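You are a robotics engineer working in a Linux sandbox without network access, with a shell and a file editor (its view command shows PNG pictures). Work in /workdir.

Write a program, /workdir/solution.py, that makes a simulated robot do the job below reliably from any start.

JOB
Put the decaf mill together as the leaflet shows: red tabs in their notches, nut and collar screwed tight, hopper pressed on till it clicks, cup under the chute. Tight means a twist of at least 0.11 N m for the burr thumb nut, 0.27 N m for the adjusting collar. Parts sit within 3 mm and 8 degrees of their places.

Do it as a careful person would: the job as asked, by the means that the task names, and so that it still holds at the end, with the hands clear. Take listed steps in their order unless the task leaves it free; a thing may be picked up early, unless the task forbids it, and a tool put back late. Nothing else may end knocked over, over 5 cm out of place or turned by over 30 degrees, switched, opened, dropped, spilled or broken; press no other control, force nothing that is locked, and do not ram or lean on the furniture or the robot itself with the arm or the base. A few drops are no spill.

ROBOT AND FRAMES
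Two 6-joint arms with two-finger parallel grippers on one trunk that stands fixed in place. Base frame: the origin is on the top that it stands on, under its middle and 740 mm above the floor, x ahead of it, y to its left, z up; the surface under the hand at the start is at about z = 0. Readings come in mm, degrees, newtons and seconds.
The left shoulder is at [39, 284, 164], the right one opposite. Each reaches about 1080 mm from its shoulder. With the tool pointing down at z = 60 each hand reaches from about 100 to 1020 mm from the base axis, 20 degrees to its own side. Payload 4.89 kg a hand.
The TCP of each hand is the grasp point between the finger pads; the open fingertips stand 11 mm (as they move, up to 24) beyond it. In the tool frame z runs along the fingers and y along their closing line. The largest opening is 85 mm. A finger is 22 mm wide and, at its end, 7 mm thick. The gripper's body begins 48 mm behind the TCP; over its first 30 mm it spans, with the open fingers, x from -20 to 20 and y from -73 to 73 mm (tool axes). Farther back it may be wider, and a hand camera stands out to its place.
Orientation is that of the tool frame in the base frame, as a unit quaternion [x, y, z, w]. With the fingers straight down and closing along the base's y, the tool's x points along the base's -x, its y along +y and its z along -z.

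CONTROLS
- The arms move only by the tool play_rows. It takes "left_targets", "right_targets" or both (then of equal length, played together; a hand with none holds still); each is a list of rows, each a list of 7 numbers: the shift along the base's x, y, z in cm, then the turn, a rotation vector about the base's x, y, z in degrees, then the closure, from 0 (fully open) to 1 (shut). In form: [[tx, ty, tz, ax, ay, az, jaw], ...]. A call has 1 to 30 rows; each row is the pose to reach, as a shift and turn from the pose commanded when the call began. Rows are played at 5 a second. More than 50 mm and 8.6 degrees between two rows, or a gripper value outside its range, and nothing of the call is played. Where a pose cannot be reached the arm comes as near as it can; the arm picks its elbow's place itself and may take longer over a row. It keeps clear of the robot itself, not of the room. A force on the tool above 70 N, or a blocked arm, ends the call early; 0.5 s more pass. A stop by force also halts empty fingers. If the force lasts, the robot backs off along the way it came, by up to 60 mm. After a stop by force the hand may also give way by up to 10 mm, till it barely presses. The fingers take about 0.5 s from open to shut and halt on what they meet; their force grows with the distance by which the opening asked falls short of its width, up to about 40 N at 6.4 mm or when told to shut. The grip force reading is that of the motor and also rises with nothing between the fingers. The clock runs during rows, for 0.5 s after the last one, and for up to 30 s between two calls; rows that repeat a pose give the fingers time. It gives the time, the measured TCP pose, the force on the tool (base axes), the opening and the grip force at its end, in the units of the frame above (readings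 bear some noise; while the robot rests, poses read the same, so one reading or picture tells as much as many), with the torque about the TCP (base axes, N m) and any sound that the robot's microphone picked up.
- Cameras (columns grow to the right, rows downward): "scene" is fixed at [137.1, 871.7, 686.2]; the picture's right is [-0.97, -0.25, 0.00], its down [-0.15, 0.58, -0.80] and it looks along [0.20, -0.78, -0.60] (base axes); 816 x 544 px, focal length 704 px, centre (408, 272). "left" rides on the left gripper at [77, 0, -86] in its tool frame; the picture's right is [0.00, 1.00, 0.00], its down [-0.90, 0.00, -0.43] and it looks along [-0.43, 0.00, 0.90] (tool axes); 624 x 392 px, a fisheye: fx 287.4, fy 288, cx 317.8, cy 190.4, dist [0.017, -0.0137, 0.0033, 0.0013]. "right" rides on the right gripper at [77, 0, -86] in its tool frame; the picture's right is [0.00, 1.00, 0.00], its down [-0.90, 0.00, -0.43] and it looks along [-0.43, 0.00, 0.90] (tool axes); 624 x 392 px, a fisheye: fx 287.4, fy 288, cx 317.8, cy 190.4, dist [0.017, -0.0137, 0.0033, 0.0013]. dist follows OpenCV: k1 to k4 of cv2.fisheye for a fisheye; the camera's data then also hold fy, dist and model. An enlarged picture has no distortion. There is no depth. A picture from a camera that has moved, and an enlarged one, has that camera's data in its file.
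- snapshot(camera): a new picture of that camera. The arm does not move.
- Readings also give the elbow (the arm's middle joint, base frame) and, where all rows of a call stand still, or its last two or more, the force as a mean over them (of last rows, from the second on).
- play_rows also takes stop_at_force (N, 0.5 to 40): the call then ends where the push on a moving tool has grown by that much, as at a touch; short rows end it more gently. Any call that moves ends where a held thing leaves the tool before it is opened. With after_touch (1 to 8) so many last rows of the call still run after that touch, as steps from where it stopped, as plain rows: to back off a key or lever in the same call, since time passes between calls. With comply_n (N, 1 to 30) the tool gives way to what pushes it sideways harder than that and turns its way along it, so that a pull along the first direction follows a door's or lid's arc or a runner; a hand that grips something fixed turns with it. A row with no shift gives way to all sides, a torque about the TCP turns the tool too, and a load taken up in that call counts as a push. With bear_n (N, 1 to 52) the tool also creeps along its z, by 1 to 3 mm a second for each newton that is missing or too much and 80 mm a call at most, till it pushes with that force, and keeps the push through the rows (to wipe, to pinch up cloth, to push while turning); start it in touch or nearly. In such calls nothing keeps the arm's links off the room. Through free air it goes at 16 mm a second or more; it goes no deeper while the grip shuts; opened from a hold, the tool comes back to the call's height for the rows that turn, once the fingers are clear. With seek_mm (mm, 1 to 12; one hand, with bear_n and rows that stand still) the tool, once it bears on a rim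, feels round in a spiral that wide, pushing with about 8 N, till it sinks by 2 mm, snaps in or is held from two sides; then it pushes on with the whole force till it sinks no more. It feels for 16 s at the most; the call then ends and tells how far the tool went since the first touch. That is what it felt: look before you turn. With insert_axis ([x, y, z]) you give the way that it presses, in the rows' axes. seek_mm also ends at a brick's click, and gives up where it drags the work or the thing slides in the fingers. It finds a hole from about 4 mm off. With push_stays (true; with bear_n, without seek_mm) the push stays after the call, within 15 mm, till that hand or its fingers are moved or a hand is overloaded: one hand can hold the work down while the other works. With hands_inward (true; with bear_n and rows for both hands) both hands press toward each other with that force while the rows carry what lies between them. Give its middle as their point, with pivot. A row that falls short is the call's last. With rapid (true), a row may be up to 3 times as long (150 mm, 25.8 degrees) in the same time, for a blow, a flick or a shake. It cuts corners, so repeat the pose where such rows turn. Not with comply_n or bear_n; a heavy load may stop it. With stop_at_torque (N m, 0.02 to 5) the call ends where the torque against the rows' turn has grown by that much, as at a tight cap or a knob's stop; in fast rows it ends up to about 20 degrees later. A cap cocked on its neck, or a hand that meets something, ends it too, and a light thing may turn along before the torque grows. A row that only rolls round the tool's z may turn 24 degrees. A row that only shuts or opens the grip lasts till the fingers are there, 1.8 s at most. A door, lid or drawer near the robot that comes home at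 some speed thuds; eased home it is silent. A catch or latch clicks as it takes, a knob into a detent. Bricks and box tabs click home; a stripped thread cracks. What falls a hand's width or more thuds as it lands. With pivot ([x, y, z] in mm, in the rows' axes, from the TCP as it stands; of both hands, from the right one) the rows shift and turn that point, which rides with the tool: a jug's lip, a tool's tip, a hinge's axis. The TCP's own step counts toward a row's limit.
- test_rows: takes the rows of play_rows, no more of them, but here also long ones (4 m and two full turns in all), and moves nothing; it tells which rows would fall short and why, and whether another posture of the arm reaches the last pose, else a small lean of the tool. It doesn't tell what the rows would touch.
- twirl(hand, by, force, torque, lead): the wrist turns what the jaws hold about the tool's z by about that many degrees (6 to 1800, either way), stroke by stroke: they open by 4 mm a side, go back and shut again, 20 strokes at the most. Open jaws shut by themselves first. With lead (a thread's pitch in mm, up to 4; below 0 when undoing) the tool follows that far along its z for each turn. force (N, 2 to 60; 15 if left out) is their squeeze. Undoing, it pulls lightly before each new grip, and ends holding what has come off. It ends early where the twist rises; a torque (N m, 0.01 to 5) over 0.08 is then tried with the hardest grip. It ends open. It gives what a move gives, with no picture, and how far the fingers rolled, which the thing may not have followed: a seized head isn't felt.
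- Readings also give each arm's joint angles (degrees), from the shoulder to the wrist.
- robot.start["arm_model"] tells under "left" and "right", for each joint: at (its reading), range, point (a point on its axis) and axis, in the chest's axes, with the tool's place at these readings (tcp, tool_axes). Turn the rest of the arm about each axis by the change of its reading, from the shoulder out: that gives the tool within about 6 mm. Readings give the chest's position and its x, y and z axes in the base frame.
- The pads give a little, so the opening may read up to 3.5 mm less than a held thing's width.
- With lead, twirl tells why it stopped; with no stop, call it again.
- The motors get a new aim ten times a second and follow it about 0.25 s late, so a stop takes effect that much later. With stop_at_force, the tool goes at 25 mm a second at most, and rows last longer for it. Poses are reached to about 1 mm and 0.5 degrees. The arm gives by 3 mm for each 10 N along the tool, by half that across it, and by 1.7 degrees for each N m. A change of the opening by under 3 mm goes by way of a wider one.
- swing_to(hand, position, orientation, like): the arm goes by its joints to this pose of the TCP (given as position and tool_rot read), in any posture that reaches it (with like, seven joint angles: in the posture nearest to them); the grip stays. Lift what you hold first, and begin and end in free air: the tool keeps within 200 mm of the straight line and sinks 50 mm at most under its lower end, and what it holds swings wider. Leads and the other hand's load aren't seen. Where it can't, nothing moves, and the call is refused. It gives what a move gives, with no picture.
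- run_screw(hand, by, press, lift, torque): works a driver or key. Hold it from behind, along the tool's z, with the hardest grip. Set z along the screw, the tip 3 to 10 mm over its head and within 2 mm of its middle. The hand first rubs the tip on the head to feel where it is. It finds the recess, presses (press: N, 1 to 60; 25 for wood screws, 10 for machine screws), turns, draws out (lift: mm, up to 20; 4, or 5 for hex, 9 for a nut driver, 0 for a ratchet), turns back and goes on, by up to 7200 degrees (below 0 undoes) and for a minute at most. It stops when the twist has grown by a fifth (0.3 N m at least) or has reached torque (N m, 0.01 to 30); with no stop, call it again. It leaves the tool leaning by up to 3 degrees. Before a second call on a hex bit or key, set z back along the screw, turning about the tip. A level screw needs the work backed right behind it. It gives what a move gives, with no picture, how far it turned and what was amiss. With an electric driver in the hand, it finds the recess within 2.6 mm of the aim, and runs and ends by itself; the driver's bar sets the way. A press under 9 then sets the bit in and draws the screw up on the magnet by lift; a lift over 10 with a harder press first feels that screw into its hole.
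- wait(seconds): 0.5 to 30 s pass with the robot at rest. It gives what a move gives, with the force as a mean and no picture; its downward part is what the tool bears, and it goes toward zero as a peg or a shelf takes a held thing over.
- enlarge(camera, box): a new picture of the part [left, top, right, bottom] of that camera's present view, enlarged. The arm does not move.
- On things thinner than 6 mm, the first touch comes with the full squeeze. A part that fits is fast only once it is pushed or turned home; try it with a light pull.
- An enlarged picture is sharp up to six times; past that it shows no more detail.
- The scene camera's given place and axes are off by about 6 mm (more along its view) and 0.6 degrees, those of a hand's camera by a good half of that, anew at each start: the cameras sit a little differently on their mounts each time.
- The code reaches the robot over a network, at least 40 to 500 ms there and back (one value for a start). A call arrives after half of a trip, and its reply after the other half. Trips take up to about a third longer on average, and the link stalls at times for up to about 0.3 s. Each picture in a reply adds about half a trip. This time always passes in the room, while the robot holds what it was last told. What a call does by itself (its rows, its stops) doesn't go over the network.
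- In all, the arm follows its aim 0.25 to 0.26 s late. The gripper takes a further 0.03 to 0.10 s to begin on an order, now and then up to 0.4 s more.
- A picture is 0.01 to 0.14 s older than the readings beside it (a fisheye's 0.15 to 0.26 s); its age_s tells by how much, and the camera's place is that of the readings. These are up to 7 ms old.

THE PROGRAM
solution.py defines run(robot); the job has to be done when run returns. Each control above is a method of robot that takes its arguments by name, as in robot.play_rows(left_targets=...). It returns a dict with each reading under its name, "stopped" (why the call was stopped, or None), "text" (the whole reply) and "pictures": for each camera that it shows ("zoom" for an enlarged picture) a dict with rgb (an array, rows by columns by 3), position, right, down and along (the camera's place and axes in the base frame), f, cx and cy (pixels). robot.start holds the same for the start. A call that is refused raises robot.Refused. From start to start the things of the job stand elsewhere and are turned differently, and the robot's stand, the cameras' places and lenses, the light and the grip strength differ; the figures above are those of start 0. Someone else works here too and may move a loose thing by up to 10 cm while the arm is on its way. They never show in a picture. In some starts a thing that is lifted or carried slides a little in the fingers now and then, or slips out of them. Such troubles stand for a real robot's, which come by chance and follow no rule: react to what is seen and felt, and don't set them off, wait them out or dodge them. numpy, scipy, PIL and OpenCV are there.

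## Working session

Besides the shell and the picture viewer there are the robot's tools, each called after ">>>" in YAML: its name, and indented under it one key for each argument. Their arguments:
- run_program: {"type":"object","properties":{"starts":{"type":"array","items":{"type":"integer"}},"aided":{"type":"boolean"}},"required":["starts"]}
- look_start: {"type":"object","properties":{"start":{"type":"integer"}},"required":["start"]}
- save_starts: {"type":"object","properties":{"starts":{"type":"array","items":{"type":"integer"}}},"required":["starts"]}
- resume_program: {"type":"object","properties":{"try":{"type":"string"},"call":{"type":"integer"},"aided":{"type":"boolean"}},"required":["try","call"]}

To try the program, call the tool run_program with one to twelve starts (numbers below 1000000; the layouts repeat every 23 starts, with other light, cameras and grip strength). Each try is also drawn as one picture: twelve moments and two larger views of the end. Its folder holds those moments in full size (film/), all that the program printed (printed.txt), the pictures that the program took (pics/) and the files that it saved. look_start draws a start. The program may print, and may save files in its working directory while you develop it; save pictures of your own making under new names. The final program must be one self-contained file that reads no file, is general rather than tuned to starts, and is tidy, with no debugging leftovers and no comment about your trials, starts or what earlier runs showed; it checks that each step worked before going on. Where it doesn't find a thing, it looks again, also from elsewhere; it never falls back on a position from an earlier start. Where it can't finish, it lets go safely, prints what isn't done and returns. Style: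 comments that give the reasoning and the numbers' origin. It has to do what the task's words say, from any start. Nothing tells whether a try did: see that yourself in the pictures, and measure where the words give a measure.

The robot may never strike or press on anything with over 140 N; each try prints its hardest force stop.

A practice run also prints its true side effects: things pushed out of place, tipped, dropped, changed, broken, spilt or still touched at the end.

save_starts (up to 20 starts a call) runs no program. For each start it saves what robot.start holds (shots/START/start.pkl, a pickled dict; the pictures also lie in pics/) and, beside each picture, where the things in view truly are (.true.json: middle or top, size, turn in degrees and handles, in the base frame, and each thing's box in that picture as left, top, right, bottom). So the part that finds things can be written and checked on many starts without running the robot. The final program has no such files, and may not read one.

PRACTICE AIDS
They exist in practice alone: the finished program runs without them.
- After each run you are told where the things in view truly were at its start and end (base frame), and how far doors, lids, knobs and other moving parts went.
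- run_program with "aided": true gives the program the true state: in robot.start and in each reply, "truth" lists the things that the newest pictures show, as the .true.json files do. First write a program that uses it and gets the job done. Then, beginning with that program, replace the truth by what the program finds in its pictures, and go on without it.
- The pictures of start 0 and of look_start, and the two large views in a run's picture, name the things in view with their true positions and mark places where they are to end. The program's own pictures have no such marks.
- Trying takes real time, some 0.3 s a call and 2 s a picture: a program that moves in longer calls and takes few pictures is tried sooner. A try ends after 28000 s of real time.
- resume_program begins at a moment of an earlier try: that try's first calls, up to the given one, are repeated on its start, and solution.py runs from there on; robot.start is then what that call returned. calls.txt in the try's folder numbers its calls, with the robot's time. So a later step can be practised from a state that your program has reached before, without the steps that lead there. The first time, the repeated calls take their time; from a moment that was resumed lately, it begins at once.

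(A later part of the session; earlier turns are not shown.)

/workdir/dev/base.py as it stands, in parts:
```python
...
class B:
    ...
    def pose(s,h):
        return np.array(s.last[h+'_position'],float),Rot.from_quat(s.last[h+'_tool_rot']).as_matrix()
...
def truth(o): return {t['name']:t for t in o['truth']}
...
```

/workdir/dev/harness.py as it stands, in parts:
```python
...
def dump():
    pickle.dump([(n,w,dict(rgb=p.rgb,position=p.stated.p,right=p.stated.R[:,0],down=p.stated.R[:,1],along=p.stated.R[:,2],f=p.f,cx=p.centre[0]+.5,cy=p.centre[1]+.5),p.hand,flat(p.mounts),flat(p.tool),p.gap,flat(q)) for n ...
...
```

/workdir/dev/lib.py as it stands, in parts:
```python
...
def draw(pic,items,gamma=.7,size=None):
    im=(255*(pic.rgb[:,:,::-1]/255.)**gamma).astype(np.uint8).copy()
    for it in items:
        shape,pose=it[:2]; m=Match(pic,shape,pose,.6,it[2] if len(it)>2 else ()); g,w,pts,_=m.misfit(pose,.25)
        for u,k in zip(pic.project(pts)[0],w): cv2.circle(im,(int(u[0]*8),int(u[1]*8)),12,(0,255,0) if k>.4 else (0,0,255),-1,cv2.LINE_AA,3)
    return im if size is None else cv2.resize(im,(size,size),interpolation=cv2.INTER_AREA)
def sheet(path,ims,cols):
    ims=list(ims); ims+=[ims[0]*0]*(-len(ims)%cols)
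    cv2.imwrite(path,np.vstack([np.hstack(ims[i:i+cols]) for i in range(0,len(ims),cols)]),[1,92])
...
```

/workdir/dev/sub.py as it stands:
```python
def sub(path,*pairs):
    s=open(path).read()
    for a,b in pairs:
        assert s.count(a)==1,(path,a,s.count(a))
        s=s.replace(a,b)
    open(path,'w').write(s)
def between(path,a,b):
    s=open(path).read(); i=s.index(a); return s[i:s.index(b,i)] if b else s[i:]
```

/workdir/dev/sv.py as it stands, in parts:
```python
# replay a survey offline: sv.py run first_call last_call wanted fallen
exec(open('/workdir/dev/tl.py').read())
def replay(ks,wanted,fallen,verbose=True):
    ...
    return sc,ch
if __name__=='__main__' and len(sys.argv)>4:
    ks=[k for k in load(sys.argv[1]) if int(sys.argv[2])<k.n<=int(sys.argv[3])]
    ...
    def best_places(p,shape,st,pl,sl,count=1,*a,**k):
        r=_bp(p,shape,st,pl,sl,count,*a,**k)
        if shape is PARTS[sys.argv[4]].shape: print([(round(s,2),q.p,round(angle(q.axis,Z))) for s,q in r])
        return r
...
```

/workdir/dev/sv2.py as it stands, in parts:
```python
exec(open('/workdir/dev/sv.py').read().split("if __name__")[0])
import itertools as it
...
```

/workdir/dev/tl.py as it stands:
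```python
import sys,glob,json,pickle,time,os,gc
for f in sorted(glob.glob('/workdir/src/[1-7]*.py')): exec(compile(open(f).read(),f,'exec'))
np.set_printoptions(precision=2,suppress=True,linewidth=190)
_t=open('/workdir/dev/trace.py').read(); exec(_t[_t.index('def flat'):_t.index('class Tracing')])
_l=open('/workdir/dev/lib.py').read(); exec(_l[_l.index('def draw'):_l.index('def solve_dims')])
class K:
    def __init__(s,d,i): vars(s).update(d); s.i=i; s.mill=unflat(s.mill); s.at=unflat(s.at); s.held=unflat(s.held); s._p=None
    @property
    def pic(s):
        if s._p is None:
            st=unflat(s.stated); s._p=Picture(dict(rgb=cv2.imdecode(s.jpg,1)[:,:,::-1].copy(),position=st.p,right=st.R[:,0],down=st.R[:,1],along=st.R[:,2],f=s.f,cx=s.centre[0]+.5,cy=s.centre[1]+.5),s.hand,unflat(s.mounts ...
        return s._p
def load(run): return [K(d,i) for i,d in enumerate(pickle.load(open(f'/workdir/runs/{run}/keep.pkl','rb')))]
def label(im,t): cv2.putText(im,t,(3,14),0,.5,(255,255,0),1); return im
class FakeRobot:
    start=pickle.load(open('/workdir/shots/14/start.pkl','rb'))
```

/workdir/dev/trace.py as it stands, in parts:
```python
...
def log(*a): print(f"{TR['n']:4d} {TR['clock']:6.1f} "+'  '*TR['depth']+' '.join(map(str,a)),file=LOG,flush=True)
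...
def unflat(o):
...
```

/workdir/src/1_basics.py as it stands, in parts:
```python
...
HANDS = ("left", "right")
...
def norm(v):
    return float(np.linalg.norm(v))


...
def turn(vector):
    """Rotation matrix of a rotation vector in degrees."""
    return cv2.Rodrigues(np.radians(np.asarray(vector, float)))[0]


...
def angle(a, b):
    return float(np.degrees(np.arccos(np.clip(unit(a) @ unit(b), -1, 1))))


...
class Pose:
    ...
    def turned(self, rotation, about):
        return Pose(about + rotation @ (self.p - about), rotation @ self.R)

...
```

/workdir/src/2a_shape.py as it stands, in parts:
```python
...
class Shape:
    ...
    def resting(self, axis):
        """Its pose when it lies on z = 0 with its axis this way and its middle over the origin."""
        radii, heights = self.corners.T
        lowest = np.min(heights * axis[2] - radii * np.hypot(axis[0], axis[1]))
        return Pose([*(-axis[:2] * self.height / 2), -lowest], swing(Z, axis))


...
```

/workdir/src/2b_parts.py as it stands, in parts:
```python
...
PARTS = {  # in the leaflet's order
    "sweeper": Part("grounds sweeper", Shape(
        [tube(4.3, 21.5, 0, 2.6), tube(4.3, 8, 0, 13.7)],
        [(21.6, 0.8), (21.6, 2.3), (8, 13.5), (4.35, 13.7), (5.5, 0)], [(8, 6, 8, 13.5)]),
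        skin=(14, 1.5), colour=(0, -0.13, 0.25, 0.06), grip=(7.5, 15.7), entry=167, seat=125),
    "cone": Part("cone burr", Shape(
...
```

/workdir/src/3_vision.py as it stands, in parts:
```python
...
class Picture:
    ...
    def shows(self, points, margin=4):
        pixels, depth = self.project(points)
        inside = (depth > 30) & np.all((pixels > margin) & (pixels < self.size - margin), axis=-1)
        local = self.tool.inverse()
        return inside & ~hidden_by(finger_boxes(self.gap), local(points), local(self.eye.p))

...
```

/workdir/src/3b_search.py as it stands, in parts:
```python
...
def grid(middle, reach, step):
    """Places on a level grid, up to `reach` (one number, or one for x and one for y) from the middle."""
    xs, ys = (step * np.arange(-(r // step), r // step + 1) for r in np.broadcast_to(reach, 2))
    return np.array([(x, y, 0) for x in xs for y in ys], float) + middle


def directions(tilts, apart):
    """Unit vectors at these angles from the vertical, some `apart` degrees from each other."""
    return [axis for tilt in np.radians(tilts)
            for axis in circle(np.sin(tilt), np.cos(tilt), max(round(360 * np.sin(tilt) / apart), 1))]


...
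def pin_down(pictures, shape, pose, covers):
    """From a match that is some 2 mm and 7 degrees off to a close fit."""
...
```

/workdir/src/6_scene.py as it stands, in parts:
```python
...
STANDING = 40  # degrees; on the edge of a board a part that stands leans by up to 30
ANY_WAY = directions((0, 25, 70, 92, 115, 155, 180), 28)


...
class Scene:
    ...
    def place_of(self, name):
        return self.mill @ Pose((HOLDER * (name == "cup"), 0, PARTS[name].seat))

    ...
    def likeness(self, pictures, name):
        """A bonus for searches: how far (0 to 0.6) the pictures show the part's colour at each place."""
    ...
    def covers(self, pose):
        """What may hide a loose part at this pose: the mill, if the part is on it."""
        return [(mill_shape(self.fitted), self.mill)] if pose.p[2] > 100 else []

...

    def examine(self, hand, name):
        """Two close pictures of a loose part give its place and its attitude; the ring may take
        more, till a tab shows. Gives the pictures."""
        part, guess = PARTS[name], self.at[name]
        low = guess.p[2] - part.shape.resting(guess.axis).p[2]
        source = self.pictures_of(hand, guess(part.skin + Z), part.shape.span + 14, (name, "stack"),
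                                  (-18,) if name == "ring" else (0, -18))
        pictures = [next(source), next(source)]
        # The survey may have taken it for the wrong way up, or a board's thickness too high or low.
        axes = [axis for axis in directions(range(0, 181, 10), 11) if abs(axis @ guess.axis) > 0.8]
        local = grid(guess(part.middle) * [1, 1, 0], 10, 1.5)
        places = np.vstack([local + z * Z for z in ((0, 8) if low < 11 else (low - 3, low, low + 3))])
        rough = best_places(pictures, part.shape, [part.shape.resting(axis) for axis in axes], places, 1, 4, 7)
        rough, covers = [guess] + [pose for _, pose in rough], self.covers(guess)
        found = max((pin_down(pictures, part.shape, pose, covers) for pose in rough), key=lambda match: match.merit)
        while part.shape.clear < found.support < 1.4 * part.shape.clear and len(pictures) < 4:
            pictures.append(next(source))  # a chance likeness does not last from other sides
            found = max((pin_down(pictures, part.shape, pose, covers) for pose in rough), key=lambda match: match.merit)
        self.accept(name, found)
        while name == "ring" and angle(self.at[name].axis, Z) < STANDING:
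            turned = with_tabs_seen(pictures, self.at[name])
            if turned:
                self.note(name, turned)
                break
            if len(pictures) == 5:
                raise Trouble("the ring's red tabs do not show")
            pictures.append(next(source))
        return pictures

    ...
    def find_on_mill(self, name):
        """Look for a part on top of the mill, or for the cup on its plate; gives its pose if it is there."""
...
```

View /workdir/view/a.jpg

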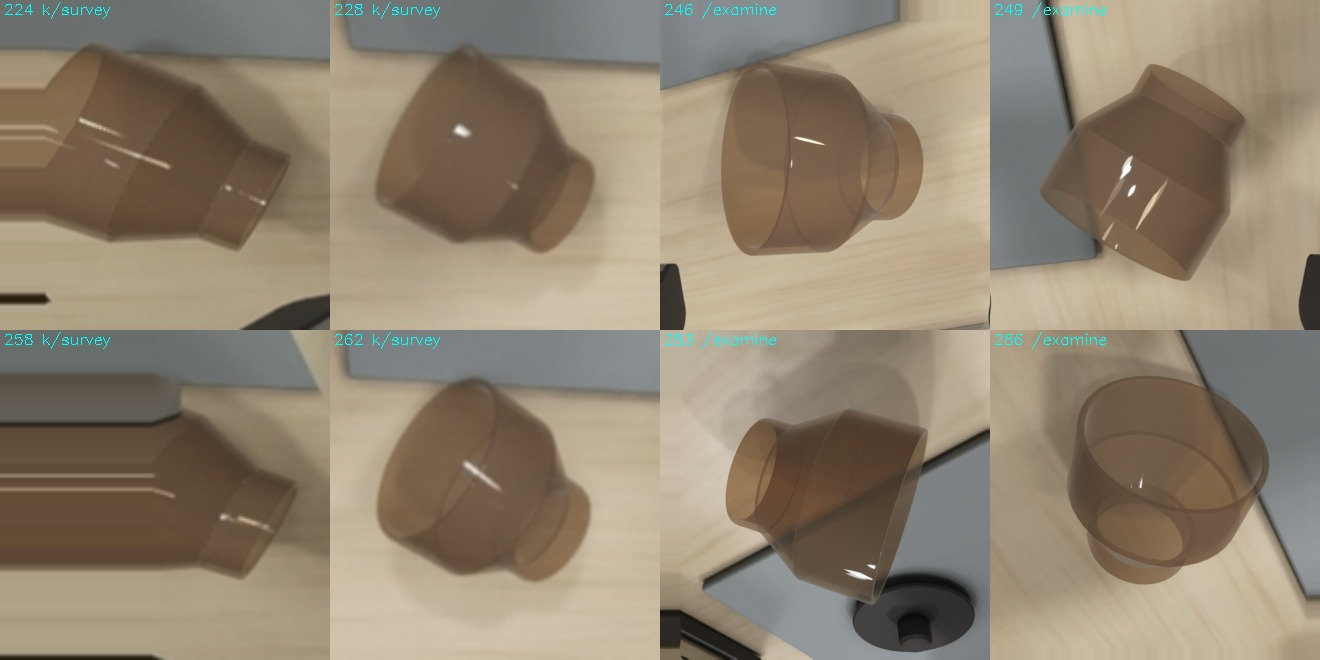

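```bash
cd /workdir; awk '$1>=295 && $1<=545' runs/030_start78/log.txt | grep -E "> take|= (left|right) local|= hopper|= held|Trouble|STOP|gap (79|80|84)\.[0-9] *$|set_down" | awk '$1<=313 || $1>=395' | grep -v "play_ . [0-9]*  p .* gap 84.9" | cut -c1-230 | head -70
```

```text
 295  635.9     = hopper foot [ 283.8 -137.1   86.4] tilt 166.6 err [-0.5  0.3 -0.4] truetilt 167 age 0 sup 0.58 0.18 0.45 0.21 0.27 0.17 [1.9s]
 295  635.9 > take hopper
 295  635.9     = right local [-3.5  0.5 48.6] lean 130 merit 0.9 [0.6s]
 301  647.2     = hopper foot [ 283.8 -137.1   86.7] tilt 166.5 err [-0.5  0.4 -0.2] truetilt 167 age 0 sup 0.50 0.50 0.20 0.21 0.20 [1.7s]
 301  647.2     = right local [-3.5  0.5 48.6] lean 129 merit 5.9 [0.6s]
 307  659.9     = hopper foot [ 283.9 -137.2   86.8] tilt 166.5 err [-0.4  0.3 -0.1] truetilt 167 age 0 sup 0.47 0.43 [0.1s]
 311  668.9   . play_ r 1  p [ 286.8 -124.8   40.2] F [-0.5  0.4 -0.6] gap 84.0  
 311  668.9   !! Trouble the fingers closed to 84 mm, not 80
 312  670.6   . wait r 0 {'seconds': 1.0} p [ 286.8 -124.8   40.2] F [ 0.4 -0.4 -0.5] gap 84.0  
 395  861.0   . play_ r 21 {'stop_at_force': 5} p [ 289.4 -130.9   44.3] F [ 0.   0.1 -0.1] gap 85.3 STOP stopped in row 21 (right hand): the force on the tool changed by as much as was asked; the commanded pose now lies on the ro
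 395  861.0   !! Trouble the fingers met something on the way down
 399  866.5 ===== hopper399
 421  925.0     = hopper foot [ 283.8 -136.1   86.3] tilt 166.8 err [ 0.3  0.3 -0.6] truetilt 167 age 0 sup 0.59 0.49 0.49 0.30 0.24 0.22 [2.0s]
 421  925.0 > take hopper
 421  925.0     = left local [ 2.9 -0.6 47.9] lean 140 merit -2.4 [1.0s]
 428  942.8     = hopper foot [ 283.7 -136.2   86.2] tilt 166.8 err [ 0.3  0.2 -0.7] truetilt 167 age 0 sup 0.45 0.45 0.21 0.15 0.20 [2.3s]
 428  942.8     = left local [ 2.9 -0.6 47.9] lean 140 merit 2.6 [0.6s]
 434  956.9     = hopper foot [ 283.7 -136.1   86.4] tilt 166.8 err [ 0.2  0.3 -0.5] truetilt 167 age 0 sup 0.47 0.41 [0.2s]
 438  965.2   . play_ l 20 {'stop_at_force': 5} p [ 291.1 -128.7   41.8] F [ 0.  -0.2 -0.2] gap 85.1 STOP stopped in row 20 (left hand): the force on the tool changed by as much as was asked; the commanded pose now lies on the row
 440  967.8   = held [ 30.7  -0.  -31.4] axis [-62.3   0.   78.2] | hopper foot [ 292.2 -131.2   87. ] tilt 172.5 err [ 2.8 -0.2 -0.5] truetilt 167 age 0 [4.3s]
 442  970.6 > set_down
 445  983.9   . play_ l 13 {'stop_at_force': 3} p [ 364.5 -166.    59.7] F [0.4 0.4 0.7] gap 82.9 STOP stopped in row 10 (left hand): the force on the tool changed by as much as was asked; the commanded pose now lies on the row's 
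 448  988.2 ===== hopper448
 448  988.2 > take hopper
 448  988.2     = right local [ 0.  -4.1 53.6] lean 63 merit -9.8 [0.2s]
 458 1012.5     = hopper foot [ 342.5 -137.4   68.1] tilt 109.8 err [-11.6  33.7  12. ] truetilt 70 age 0 sup 0.07 0.04 0.25 0.08 0.07 0.07 [4.4s]
 458 1012.5     = right local [-1.5  3.9 53.5] lean 64 merit -1.2 [0.1s]
 464 1024.2     = hopper foot [ 342.5 -137.4   68.4] tilt 109.9 err [-11.5  33.8  12.2] truetilt 70 age 0 sup 0.29 0.24 [0.2s]
 469 1033.8   = held [46.2 -0.  27.8] axis [-89.7  -0.  -44.2] | hopper foot [ 342.6 -137.3   68.4] tilt 109.9 err [-11.4  33.8  12.2] truetilt 70 age 0 [5.2s]
 471 1036.9 > set_down
 477 1055.9 ===== hopper477
 477 1055.9 > take hopper
 477 1055.9     = left local [ 0.   0.  62.7] lean 0 merit -2.6 [0.6s]
 484 1071.0     !! Trouble the small hopper is not where it was
 484 1071.0   !! Trouble the small hopper is not where it was
 486 1075.8 ===== hopper486
 508 1133.8     = hopper foot [ 331.1 -227.    79.2] tilt 180.0 err [ 0.1 -0.  -0.6] truetilt 180 age 0 sup 0.46 0.45 0.45 0.44 0.17 0.18 [2.0s]
 508 1133.8 > take hopper
 508 1133.8     = right local [-1.8 -2.8 48.3] lean 134 merit -2.5 [1.1s]
 514 1145.7     = hopper foot [ 331.2 -227.2   79.5] tilt 179.9 err [ 0.3 -0.2 -0.4] truetilt 180 age 0 sup 0.44 0.44 0.23 0.17 0.12 [2.2s]
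 514 1145.7     = right local [-1.8 -2.8 48.3] lean 134 merit 2.5 [0.5s]
 520 1157.3     = hopper foot [ 331.2 -227.4   79.6] tilt 179.9 err [ 0.1 -0.3 -0.2] truetilt 180 age 0 sup 0.49 0.44 [0.1s]
 527 1169.0   . play_ r 1  p [ 333.1 -224.8   31.9] F [-0.2 -0.5  0.5] gap 80.0  
 527 1169.0   = held [ 36.4   0.  -31. ] axis [-71.7   0.   69.7] | hopper foot [ 331.5 -227.6   79.6] tilt 180.0 err [ 0.5  0.5 -0.2] truetilt 180 age 0 [4.1s]
 528 1170.1   . play_ r 2  p [ 333.6 -224.8   43.7] F [ 0.2  0.  -0.4] gap 80.0  
 529 1171.8   . play_ r 5  p [ 334.3 -225.5  138. ] F [-0.2  0.7 -0.7] gap 80.0  
 529 1171.8 > set_down
 530 1179.0   . play_ r 30  p [ 497.9 -360.2  156.6] F [ 0.4  0.6 -0.2] gap 80.0  
 531 1183.5   . play_ r 5 {'stop_at_force': 6} p [ 498.  -359.4   63.7] F [-0.5 -0.4 -0.7] gap 80.0  
 532 1186.3   . play_ r 13 {'stop_at_force': 3} p [ 499.1 -360.2   46.7] F [ 1.  -1.1  1.3] gap 80.0 STOP stopped in row 11 (right hand): the force on the tool changed by as much as was asked; the commanded pose now lies on the ro
 535 1190.3 ===== hopper535
 535 1190.3 > take hopper
 535 1190.3     = right local [ 1.6  2.8 54.8] lean 44 merit -4.3 [0.1s]
 541 1198.1     !! Trouble the small hopper is not where it was
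 541 1198.1   !! Trouble the small hopper is not where it was
```

```bash
cd /workdir; cat > dev/mkex.py <<'E'
# collect all close looks (examine, find_on_mill) with their truth into small per-case files
exec(open('/workdir/dev/tl.py').read())
import re
os.makedirs('/workdir/dev/ex',exist_ok=True)
for run in sorted(glob.glob('/workdir/runs/'+sys.argv[1])):
    if not os.path.exists(run+'/keep.pkl'): continue
    raw=pickle.load(open(run+'/keep.pkl','rb')); name=os.path.basename(run); cur=None; cases=[]
    for l in open(run+'/log.txt'):
        m=re.match(r'\s*(\d+)\s+([\d.]+) ( *)(.*)',l)
        if not m: continue
        d=len(m.group(3))//2; s=m.group(4)
        if cur and d<=cur['d']: cur=None
        if s.startswith(('> examine','> find_on_mill','> survey')): cur=dict(d=d,kind=s.split()[1],args=s.split()[2:],n=int(m.group(1)),pics=[]); cases.append(cur)
        elif cur and s.startswith('. zoom') and raw[int(s.split()[3])]['why'].endswith(cur['kind']): cur['pics'].append(raw[int(s.split()[3])])
    for c in cases:
        if len(c['pics'])>=2: pickle.dump(c,open(f"/workdir/dev/ex/{c['kind']}_{name}_{c['n']}.pkl",'wb'))
E
python3 dev/mkex.py '02[89]_*'; python3 dev/mkex.py '030_*'; ls dev/ex | cut -d_ -f1 | uniq -c; du -sh dev/ex; df -h /workdir | tail -1
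cat > /tmp/e.py <<'E'
import sys; sys.path.insert(0,'/workdir/dev')
from sub import sub,between
S='/workdir/src/6_scene.py'
sub(S,(between(S,'    def examine(self','        while name == "ring" and angle'),'''    def rough_poses(self, pictures, name, guess):
        """The best matches of a part near a guess, which may be the wrong way up and some 20 mm off."""
        part = PARTS[name]
        low = guess.p[2] - part.shape.resting(guess.axis).p[2]
        local = grid(guess(part.middle) * [1, 1, 0], 8 + part.shape.span / 3, 1.8)
        places = np.vstack([local + z * Z for z in ((0, 7) if low < 11 else (low - 4, low, low + 4))])
        found = best_places(pictures, part.shape, map(part.shape.resting, EVERY_WAY), places, 1.2, 5, 7)
        return [guess] + [pose for _, pose in found]

    def best_fit(self, pictures, name, poses):
        return max((pin_down(pictures, PARTS[name].shape, pose, self.covers(pose)) for pose in poses),
                   key=lambda match: match.merit)

    def examine(self, hand, name):
        """Two close pictures of a loose part give its place and its attitude; the ring may take
        more, till a tab shows. Gives the pictures."""
        part, guess = PARTS[name], self.at[name]
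        source = self.pictures_of(hand, guess(part.skin + Z), part.shape.span + 16, (name, "stack"),
                                  (-18,) if name == "ring" else (0, -18))
        pictures = [next(source), next(source)]
        rough = self.rough_poses(pictures, name, guess)
        found = self.best_fit(pictures, name, rough)
        while part.shape.clear < found.support < 1.4 * part.shape.clear and len(pictures) < 4:
            pictures.append(next(source))  # a chance likeness does not last from other sides
            found = self.best_fit(pictures, name, rough)
        self.accept(name, found)
'''),
('''ANY_WAY = directions((0, 25, 70, 92, 115, 155, 180), 28)
''','''ANY_WAY = directions((0, 25, 70, 92, 115, 155, 180), 28)  # about how parts come to rest on the table
EVERY_WAY = directions(range(0, 181, 10), 11)
'''))
E
cp src/6_scene.py /tmp/6_scene_old.py; python3 /tmp/e.py
cat > dev/ex.py <<'E'
# replay examine offline: ex.py 'glob' [k/n] [names]
exec(open('/workdir/dev/tl.py').read())
if os.environ.get('OLD'): exec(open(os.environ['OLD']).read())
class More(Exception): pass
def scene_for(ks):
    class R: room={}; floor=0
    sc=Scene.__new__(Scene); sc.rig=R(); sc.at=dict(ks[0].at); sc.fitted=list(ks[0].fitted); sc.mill=ks[0].mill; sc.boards=[]
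    def pictures_of(*a):
        for k in ks: yield k.pic
        raise More
    sc.pictures_of=pictures_of
    sc.table_tone={h:TONES[ks[0].run][h] for h in HANDS}
    return sc
TONES=pickle.load(open('/workdir/dev/tones.pkl','rb'))
def case(f):
    c=pickle.load(open(f,'rb')); ks=[K(d,0) for d in c['pics']]; ks[0].run='_'.join(os.path.basename(f).split('_')[-3:-1]); return c,ks
if __name__=='__main__' and sys.argv[0].endswith('ex.py'):
    i,n=map(int,sys.argv[2].split('/')); SUP=[]; _acc=Scene.accept
    def accept(s,name,found): SUP.append((found.support,found.pose,s.likeness([m.picture for m in found.matches],name)(found.pose.R,found.pose.p[None])[0])); return _acc(s,name,found)
    Scene.accept=accept; cnt={}; last=None
    for f in sorted(glob.glob('/workdir/dev/ex/'+sys.argv[1]+'.pkl'))[i::n]:
        c,ks=case(f); name=c['args'][-1]
        if sys.argv[3:] and name not in sys.argv[3:]: continue
        sc=scene_for(ks); t=ks[-1].truth[name]; mid=PARTS[name].middle; SUP.clear(); t0=time.time()
        g=sc.at[name](mid)-t['centre'] if c['kind']=='examine' else np.zeros(3); there=norm(g[:2])<35 and (c['kind']=='examine' or t['centre'][2]>110 or name=='cup' and norm((t['centre']-sc.place_of('cup').p)[:2])<45)
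        key=(ks[0].run,name,tuple(t['centre']),round(norm(g)/10))
        if key==last: continue
        last=key; res='ok'
        try:
            if c['kind']=='examine': sc.examine(None,name)
            else: sc.at.pop(name,None); res='ok' if list(sc.find_on_mill(name)) else 'reject'
        except Trouble: res='reject'
        except More: res='more' if not SUP else 'ok'
        e=SUP[-1][1](mid)-t['centre'] if SUP else np.zeros(3); dt=angle(SUP[-1][1].axis,Z)-t['tilt'] if SUP else 0
        if name=='seal': dt=min(abs(dt),abs(180-dt-2*t['tilt']))
        v=res+('-there' if there else '-absent')+('-WRONG' if res=='ok' and (norm(e)>2.2 or abs(dt)>5) else '')
        cnt[v]=cnt.get(v,0)+1
        if v not in('ok-there','reject-absent') or os.environ.get('ALL'): print(os.path.basename(f)[:-4],name,v,'guess err',g.round(),'tilt',t['tilt'],'z',t['centre'][2],'err',e.round(1),'dt %.0f'%dt,'sup %.2f like %.2f'%SUP[-1][::2] if SUP else '','%.1fs'%(time.time()-t0),flush=True)
    print(cnt)
E
cat > /tmp/a.py <<'E'
exec(open('/workdir/dev/sv.py').read().split("if __name__")[0])
T={}
for f in sorted(glob.glob('/workdir/dev/ex/survey_*.pkl')):
    run='_'.join(os.path.basename(f).split('_')[-3:-1])
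    if run in T: continue
    ks=[K(d,0) for d in pickle.load(open(f,'rb'))['pics']]
    bare=grid((290,0,0),(300,450),12)
    Scene.matches=lambda *a:[]
    if ks[0].mill is None:
        m=pickle.load(open(sorted(glob.glob(f'/workdir/dev/ex/examine_{run}_*'))[0],'rb'))['pics'][0]
        for k in ks: k.mill=unflat(m['mill']); k.mounts=m['mounts']
    sc,_=replay(ks,'nut',False,False); T[run]=sc.table_tone
pickle.dump(T,open('/workdir/dev/tones.pkl','wb')); print(len(T))
E
time python3 /tmp/a.py
```

```text
    569 examine
     98 find
    173 survey
205M	dev/ex
/dev/vda        252G  5.9G   76G   8% /
26
real	3m48.445s
user	3m38.508s
sys	0m2.703s
```

```bash
cd /workdir; export OMP_NUM_THREADS=1 OPENBLAS_NUM_THREADS=1; (timeout 560 python3 dev/ex.py 'examine_030*' 0/2 hopper > /tmp/o0 2>&1 &) ; timeout 560 python3 dev/ex.py 'examine_030*' 1/2 hopper > /tmp/o1 2>&1; sleep 15; cat /tmp/o0 /tmp/o1 | cut -c1-200
```

```text
examine_030_start80_122 hopper more-absent guess err [-71. 112.   5.] tilt 70 z 36.0 err [0. 0. 0.] dt 0  7.6s
examine_030_start80_135 hopper ok-absent-WRONG guess err [ 30. -19.  13.] tilt 70 z 36.0 err [ 30.4 -19.   12.3] dt 40 sup 0.28 like 0.19 7.5s
examine_030_start71_245 hopper more-absent guess err [-103.  -78.    3.] tilt 69 z 37.0 err [0. 0. 0.] dt 0  8.6s
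examine_030_start80_116 hopper more-absent guess err [-99.   4.   4.] tilt 70 z 36.0 err [0. 0. 0.] dt 0  8.2s
examine_030_start80_162 hopper ok-absent-WRONG guess err [ 25. -48.  -1.] tilt 69 z 37.0 err [ 16.2 -31.1  13.2] dt 42 sup 0.35 like 0.29 8.8s
{'ok-there': 23, 'more-absent': 2, 'reject-absent': 3, 'ok-absent-WRONG': 1}
```

```bash
cd /workdir; cat > /tmp/e.py <<'E'
import sys; sys.path.insert(0,'/workdir/dev')
from sub import sub,between
S='/workdir/src/6_scene.py'
sub(S,('''        return max((pin_down(pictures, PARTS[name].shape, pose, self.covers(pose)) for pose in poses),
                   key=lambda match: match.merit)
''','''        """The best close fit from these poses. A part's widest band looks the same both ways up, so
        the best one is also tried turned over about that."""
        part = PARTS[name]
        found = max((pin_down(pictures, part.shape, pose, self.covers(pose)) for pose in poses), key=lambda match: match.merit)
        flipped = found.pose.turned(turn(180 * found.pose.R[:, 0]), found.pose(part.waist))
        return max(found, pin_down(pictures, part.shape, flipped, self.covers(flipped)), key=lambda match: match.merit)
'''))
E
python3 /tmp/e.py; export OMP_NUM_THREADS=1 OPENBLAS_NUM_THREADS=1; cat > dev/par.sh <<'E'
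#!/bin/bash
# par.sh script glob [args]: two halves in parallel
export OMP_NUM_THREADS=1 OPENBLAS_NUM_THREADS=1; s=$1; g=$2; shift 2
python3 $s "$g" 0/2 "$@" > /tmp/o0 2>&1 & python3 $s "$g" 1/2 "$@" > /tmp/o1 2>&1; wait; cat /tmp/o0 /tmp/o1 | cut -c1-190
E
chmod +x dev/par.sh; time dev/par.sh dev/ex.py 'examine_030*'
```

```text
Still running in the background as job /tmp/bash_jobs.1000/6623bf1b1513 (pid 8999).
```

```bash
cat /tmp/bash_jobs.1000/6623bf1b1513/std*
```

```text
real	16m18.862s
user	30m39.788s
sys	0m18.292s
examine_030_start69_434 cone more-absent guess err [-183.  -35.    8.] tilt 0 z 9.0 err [0. 0. 0.] dt 0  5.7s
examine_030_start72_220 collar reject-there guess err [ 4.  1. -0.] tilt 91 z 30.0 err [ 0.2 -0.6 -1.3] dt -4 sup 0.34 like 0.21 13.0s
examine_030_start74_475 lid ok-absent-WRONG guess err [ -33.   60. -117.] tilt 42 z 158.0 err [ -37.8   65.5 -124.3] dt 11 sup 0.52 like 0.27 6.4s
examine_030_start74_541 lid ok-absent-WRONG guess err [ -33.  -50. -117.] tilt 42 z 158.0 err [ -36.3  -52.1 -125.2] dt 11 sup 0.60 like 0.29 6.0s
examine_030_start74_589 lid more-absent guess err [ -34.  -53. -131.] tilt 45 z 159.0 err [0. 0. 0.] dt 0  9.9s
examine_030_start80_122 hopper more-absent guess err [-71. 112.   5.] tilt 70 z 36.0 err [0. 0. 0.] dt 0  10.3s
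examine_030_start80_135 hopper ok-absent-WRONG guess err [ 30. -19.  13.] tilt 70 z 36.0 err [ 30.4 -19.   12.3] dt 40 sup 0.28 like 0.19 9.9s
examine_030_start80_278 cone reject-there guess err [-7. 24. 22.] tilt 0 z 9.0 err [-10.7  22.5  11.5] dt 121 sup 0.29 like 0.37 6.2s
examine_030_start82_671 collar ok-absent-WRONG guess err [-547.  243.    1.] tilt 91 z 30.0 err [-568.2  240.4   -1.4] dt -4 sup 0.49 like 0.15 7.5s
examine_030_start87_652 cone more-absent guess err [291.  37. 125.] tilt 120 z 12.0 err [0. 0. 0.] dt 0  6.0s
{'ok-there': 94, 'more-absent': 4, 'reject-absent': 35, 'reject-there': 2, 'ok-absent-WRONG': 4}
examine_030_start69_665 sweeper more-absent guess err [ 234.  130. -140.] tilt 55 z 158.0 err [0. 0. 0.] dt 0  5.1s
examine_030_start71_245 hopper more-absent guess err [-103.  -78.    3.] tilt 69 z 37.0 err [0. 0. 0.] dt 0  8.9s
examine_030_start72_353 cone reject-there guess err [4. 3. 2.] tilt 102 z 13.0 err [3.4 1.7 0.6] dt -19 sup 0.33 like 0.41 4.5s
examine_030_start73_505 collar more-absent guess err [ 117.  185. -129.] tilt 45 z 152.0 err [0. 0. 0.] dt 0  5.8s
examine_030_start74_499 lid ok-absent-WRONG guess err [ -37.   66. -123.] tilt 42 z 158.0 err [ -38.    68.1 -121.8] dt 9 sup 0.57 like 0.21 6.7s
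examine_030_start74_565 lid ok-absent-WRONG guess err [ -36.  -52. -125.] tilt 42 z 158.0 err [ -15.3  -57.7 -119.1] dt 9 sup 0.57 like 0.26 6.2s
examine_030_start74_598 lid more-absent guess err [ -35.   56. -118.] tilt 45 z 159.0 err [0. 0. 0.] dt 0  6.2s
examine_030_start74_604 lid more-absent guess err [ -29.  -57. -118.] tilt 45 z 159.0 err [0. 0. 0.] dt 0  6.7s
examine_030_start80_116 hopper more-absent guess err [-99.   4.   4.] tilt 70 z 36.0 err [0. 0. 0.] dt 0  9.2s
examine_030_start80_162 hopper ok-absent-WRONG guess err [ 25. -48.  -1.] tilt 69 z 37.0 err [ 16.2 -31.1  13.2] dt 42 sup 0.35 like 0.29 9.5s
examine_030_start80_284 cone ok-absent-WRONG guess err [-63. 104.   8.] tilt 0 z 9.0 err [-56.4 112.7   6.7] dt 76 sup 0.58 like 0.37 5.9s
examine_030_start82_406 lid ok-there-WRONG guess err [ 0.  1. -1.] tilt 0 z 22.0 err [-0.3 -0.2 -2.7] dt 0 sup 0.73 like 0.43 7.9s
examine_030_start82_523 collar reject-there guess err [ 0.  0. -1.] tilt 180 z 17.0 err [-0.1 -0.2 -0.7] dt -1 sup 0.52 like 0.10 7.4s
examine_030_start87_565 cone more-absent guess err [248. -16.  13.] tilt 120 z 12.0 err [0. 0. 0.] dt 0  4.8s
examine_030_start87_623 cone more-absent guess err [220.  80.   3.] tilt 120 z 12.0 err [0. 0. 0.] dt 0  5.8s
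examine_030_start87_638 cone more-absent guess err [192. -14.   1.] tilt 120 z 12.0 err [0. 0. 0.] dt 0  5.0s
{'ok-there': 99, 'reject-absent': 27, 'more-absent': 9, 'reject-there': 2, 'ok-absent-WRONG': 4, 'ok-there-WRONG': 1}
```

```bash
cd /workdir; cat > dev/vx.py <<'E'
exec(open('/workdir/dev/ex.py').read().split("if __name__")[0])
ims=[]; _pd=pin_down
def pin_down(*a):
    r=_pd(*a); print('   ',r.pose(Z*a[1].height/2)-T['centre'],'tilt %.0f sup %.2f merit %.0f'%(angle(r.pose.axis,Z),r.support,r.merit)); return r
for n in sys.argv[1:]:
    c,ks=case(glob.glob(f'/workdir/dev/ex/*_{n}.pkl')[0]); name=c['args'][-1]; sc=scene_for(ks); pics=[k.pic for k in ks[:2]]; T=ks[-1].truth[name]; print(n,name,T['tilt'])
    f=sc.best_fit(pics,name,sc.rough_poses(pics,name,sc.at[name]))
    ims+=[label(draw(p,[(PARTS[name].shape,f.pose,sc.covers(f.pose))],size=330),n) for p in pics]
sheet('/workdir/view/a.jpg',ims,4)
E
python3 dev/vx.py 030_start80_135 030_start80_162 030_start72_220 030_start72_353 030_start74_475 030_start74_541 030_start80_284 030_start82_406
```

```text
030_start80_135 hopper 70
    [ 30.38 -19.03  12.35] tilt 110 sup 0.28 merit 113
    [ 30.37 -19.04  12.35] tilt 110 sup 0.28 merit 114
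    [ 6.35 -3.63 14.56] tilt 169 sup 0.08 merit -145
    [10.4  -2.44 13.72] tilt 177 sup 0.09 merit -139
    [16.77  6.46  4.91] tilt 174 sup 0.07 merit -157
    [11.51  3.54 20.13] tilt 163 sup 0.08 merit -144
    [ 2.62 -1.92  1.3 ] tilt 75 sup 0.16 merit -43
030_start80_162 hopper 69
    [ 22.99 -46.41   0.75] tilt 7 sup 0.05 merit -195
    [ 16.21 -31.09  13.19] tilt 111 sup 0.35 merit 198
    [ 13.81 -28.59  16.02] tilt 131 sup 0.12 merit -92
    [ 10.86 -25.    17.26] tilt 141 sup 0.12 merit -83
    [ 11.6  -28.65  21.07] tilt 121 sup 0.17 merit -33
    [ 19.27 -31.68  11.33] tilt 108 sup 0.19 merit -8
    [ 0.05 -1.    1.52] tilt 71 sup 0.30 merit 111
030_start72_220 collar 91
    [ 1.67 -0.73 -1.64] tilt 88 sup 0.38 merit -6
    [ 0.46 -1.11 -1.85] tilt 88 sup 0.40 merit 1
    [ 2.5  -0.52 -1.38] tilt 92 sup 0.37 merit -13
    [-0.67  4.31 -1.53] tilt 119 sup 0.26 merit -86
    [-2.24 -1.88 -0.67] tilt 88 sup 0.36 merit -15
    [ 0.28  2.21 -3.43] tilt 52 sup 0.25 merit -81
    [ 2.35 -0.6  -1.63] tilt 92 sup 0.38 merit -10
030_start72_353 cone 102
    [3.39 1.68 0.63] tilt 83 sup 0.33 merit -14
    [3.21 0.24 2.15] tilt 79 sup 0.31 merit -17
    [1.11 8.36 6.69] tilt 78 sup 0.29 merit -23
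    [ 2.57 -2.44  0.15] tilt 102 sup 0.30 merit -18
    [-1.18 -9.01 11.14] tilt 82 sup 0.27 merit -22
    [  0.13 -12.19   0.73] tilt 102 sup 0.29 merit -22
    [-2.76  1.27  1.28] tilt 93 sup 0.23 merit -35
030_start74_475 lid 42
    [ -34.75   57.49 -115.88] tilt 62 sup 0.21 merit -75
    [ -46.46   83.16 -130.32] tilt 125 sup 0.43 merit 12
    [ -39.     82.96 -131.31] tilt 125 sup 0.43 merit 12
    [ -37.8    65.49 -124.28] tilt 53 sup 0.52 merit 46
    [ -53.2    83.82 -130.4 ] tilt 125 sup 0.46 merit 18
    [ -33.19   82.35 -131.73] tilt 125 sup 0.43 merit 9
    [ -37.37   74.38 -129.59] tilt 126 sup 0.34 merit -23
030_start74_541 lid 42
    [ -34.06  -52.22 -120.6 ] tilt 64 sup 0.26 merit -54
    [ -36.31  -52.14 -125.25] tilt 53 sup 0.60 merit 77
    [ -36.59  -72.22 -129.32] tilt 124 sup 0.44 merit 14
    [ -39.85  -72.51 -128.93] tilt 124 sup 0.44 merit 14
    [ -33.67  -52.33 -125.04] tilt 53 sup 0.60 merit 76
    [ -43.48  -58.07 -117.29] tilt 53 sup 0.48 merit 32
    [ -38.5   -61.82 -131.26] tilt 125 sup 0.39 merit -3
030_start80_284 cone 0
    [-62.37 107.66   5.58] tilt 64 sup 0.37 merit -5
    [-56.32 113.64   3.41] tilt 104 sup 0.46 merit 15
    [-47.78 114.27   2.01] tilt 104 sup 0.45 merit 12
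    [-49.44 109.77  18.62] tilt 75 sup 0.44 merit 10
    [-56.43 112.73   6.65] tilt 76 sup 0.58 merit 39
    [-58.47 113.44   3.98] tilt 104 sup 0.46 merit 15
    [-56.69 104.09   4.55] tilt 96 sup 0.05 merit -68
030_start82_406 lid 0
    [-0.3  -0.27 -2.71] tilt 0 sup 0.72 merit 153
    [-0.3  -0.27 -2.71] tilt 0 sup 0.72 merit 153
    [ -0.35   0.11 -12.39] tilt 179 sup 0.46 merit 32
    [-0.31 -0.22 -2.7 ] tilt 0 sup 0.73 merit 157
    [-0.31 -2.59 -2.78] tilt 5 sup 0.41 merit 6
    [ 0.03  1.62 -3.28] tilt 6 sup 0.42 merit 11
    [ -0.33   0.04 -12.4 ] tilt 179 sup 0.48 merit 42
```

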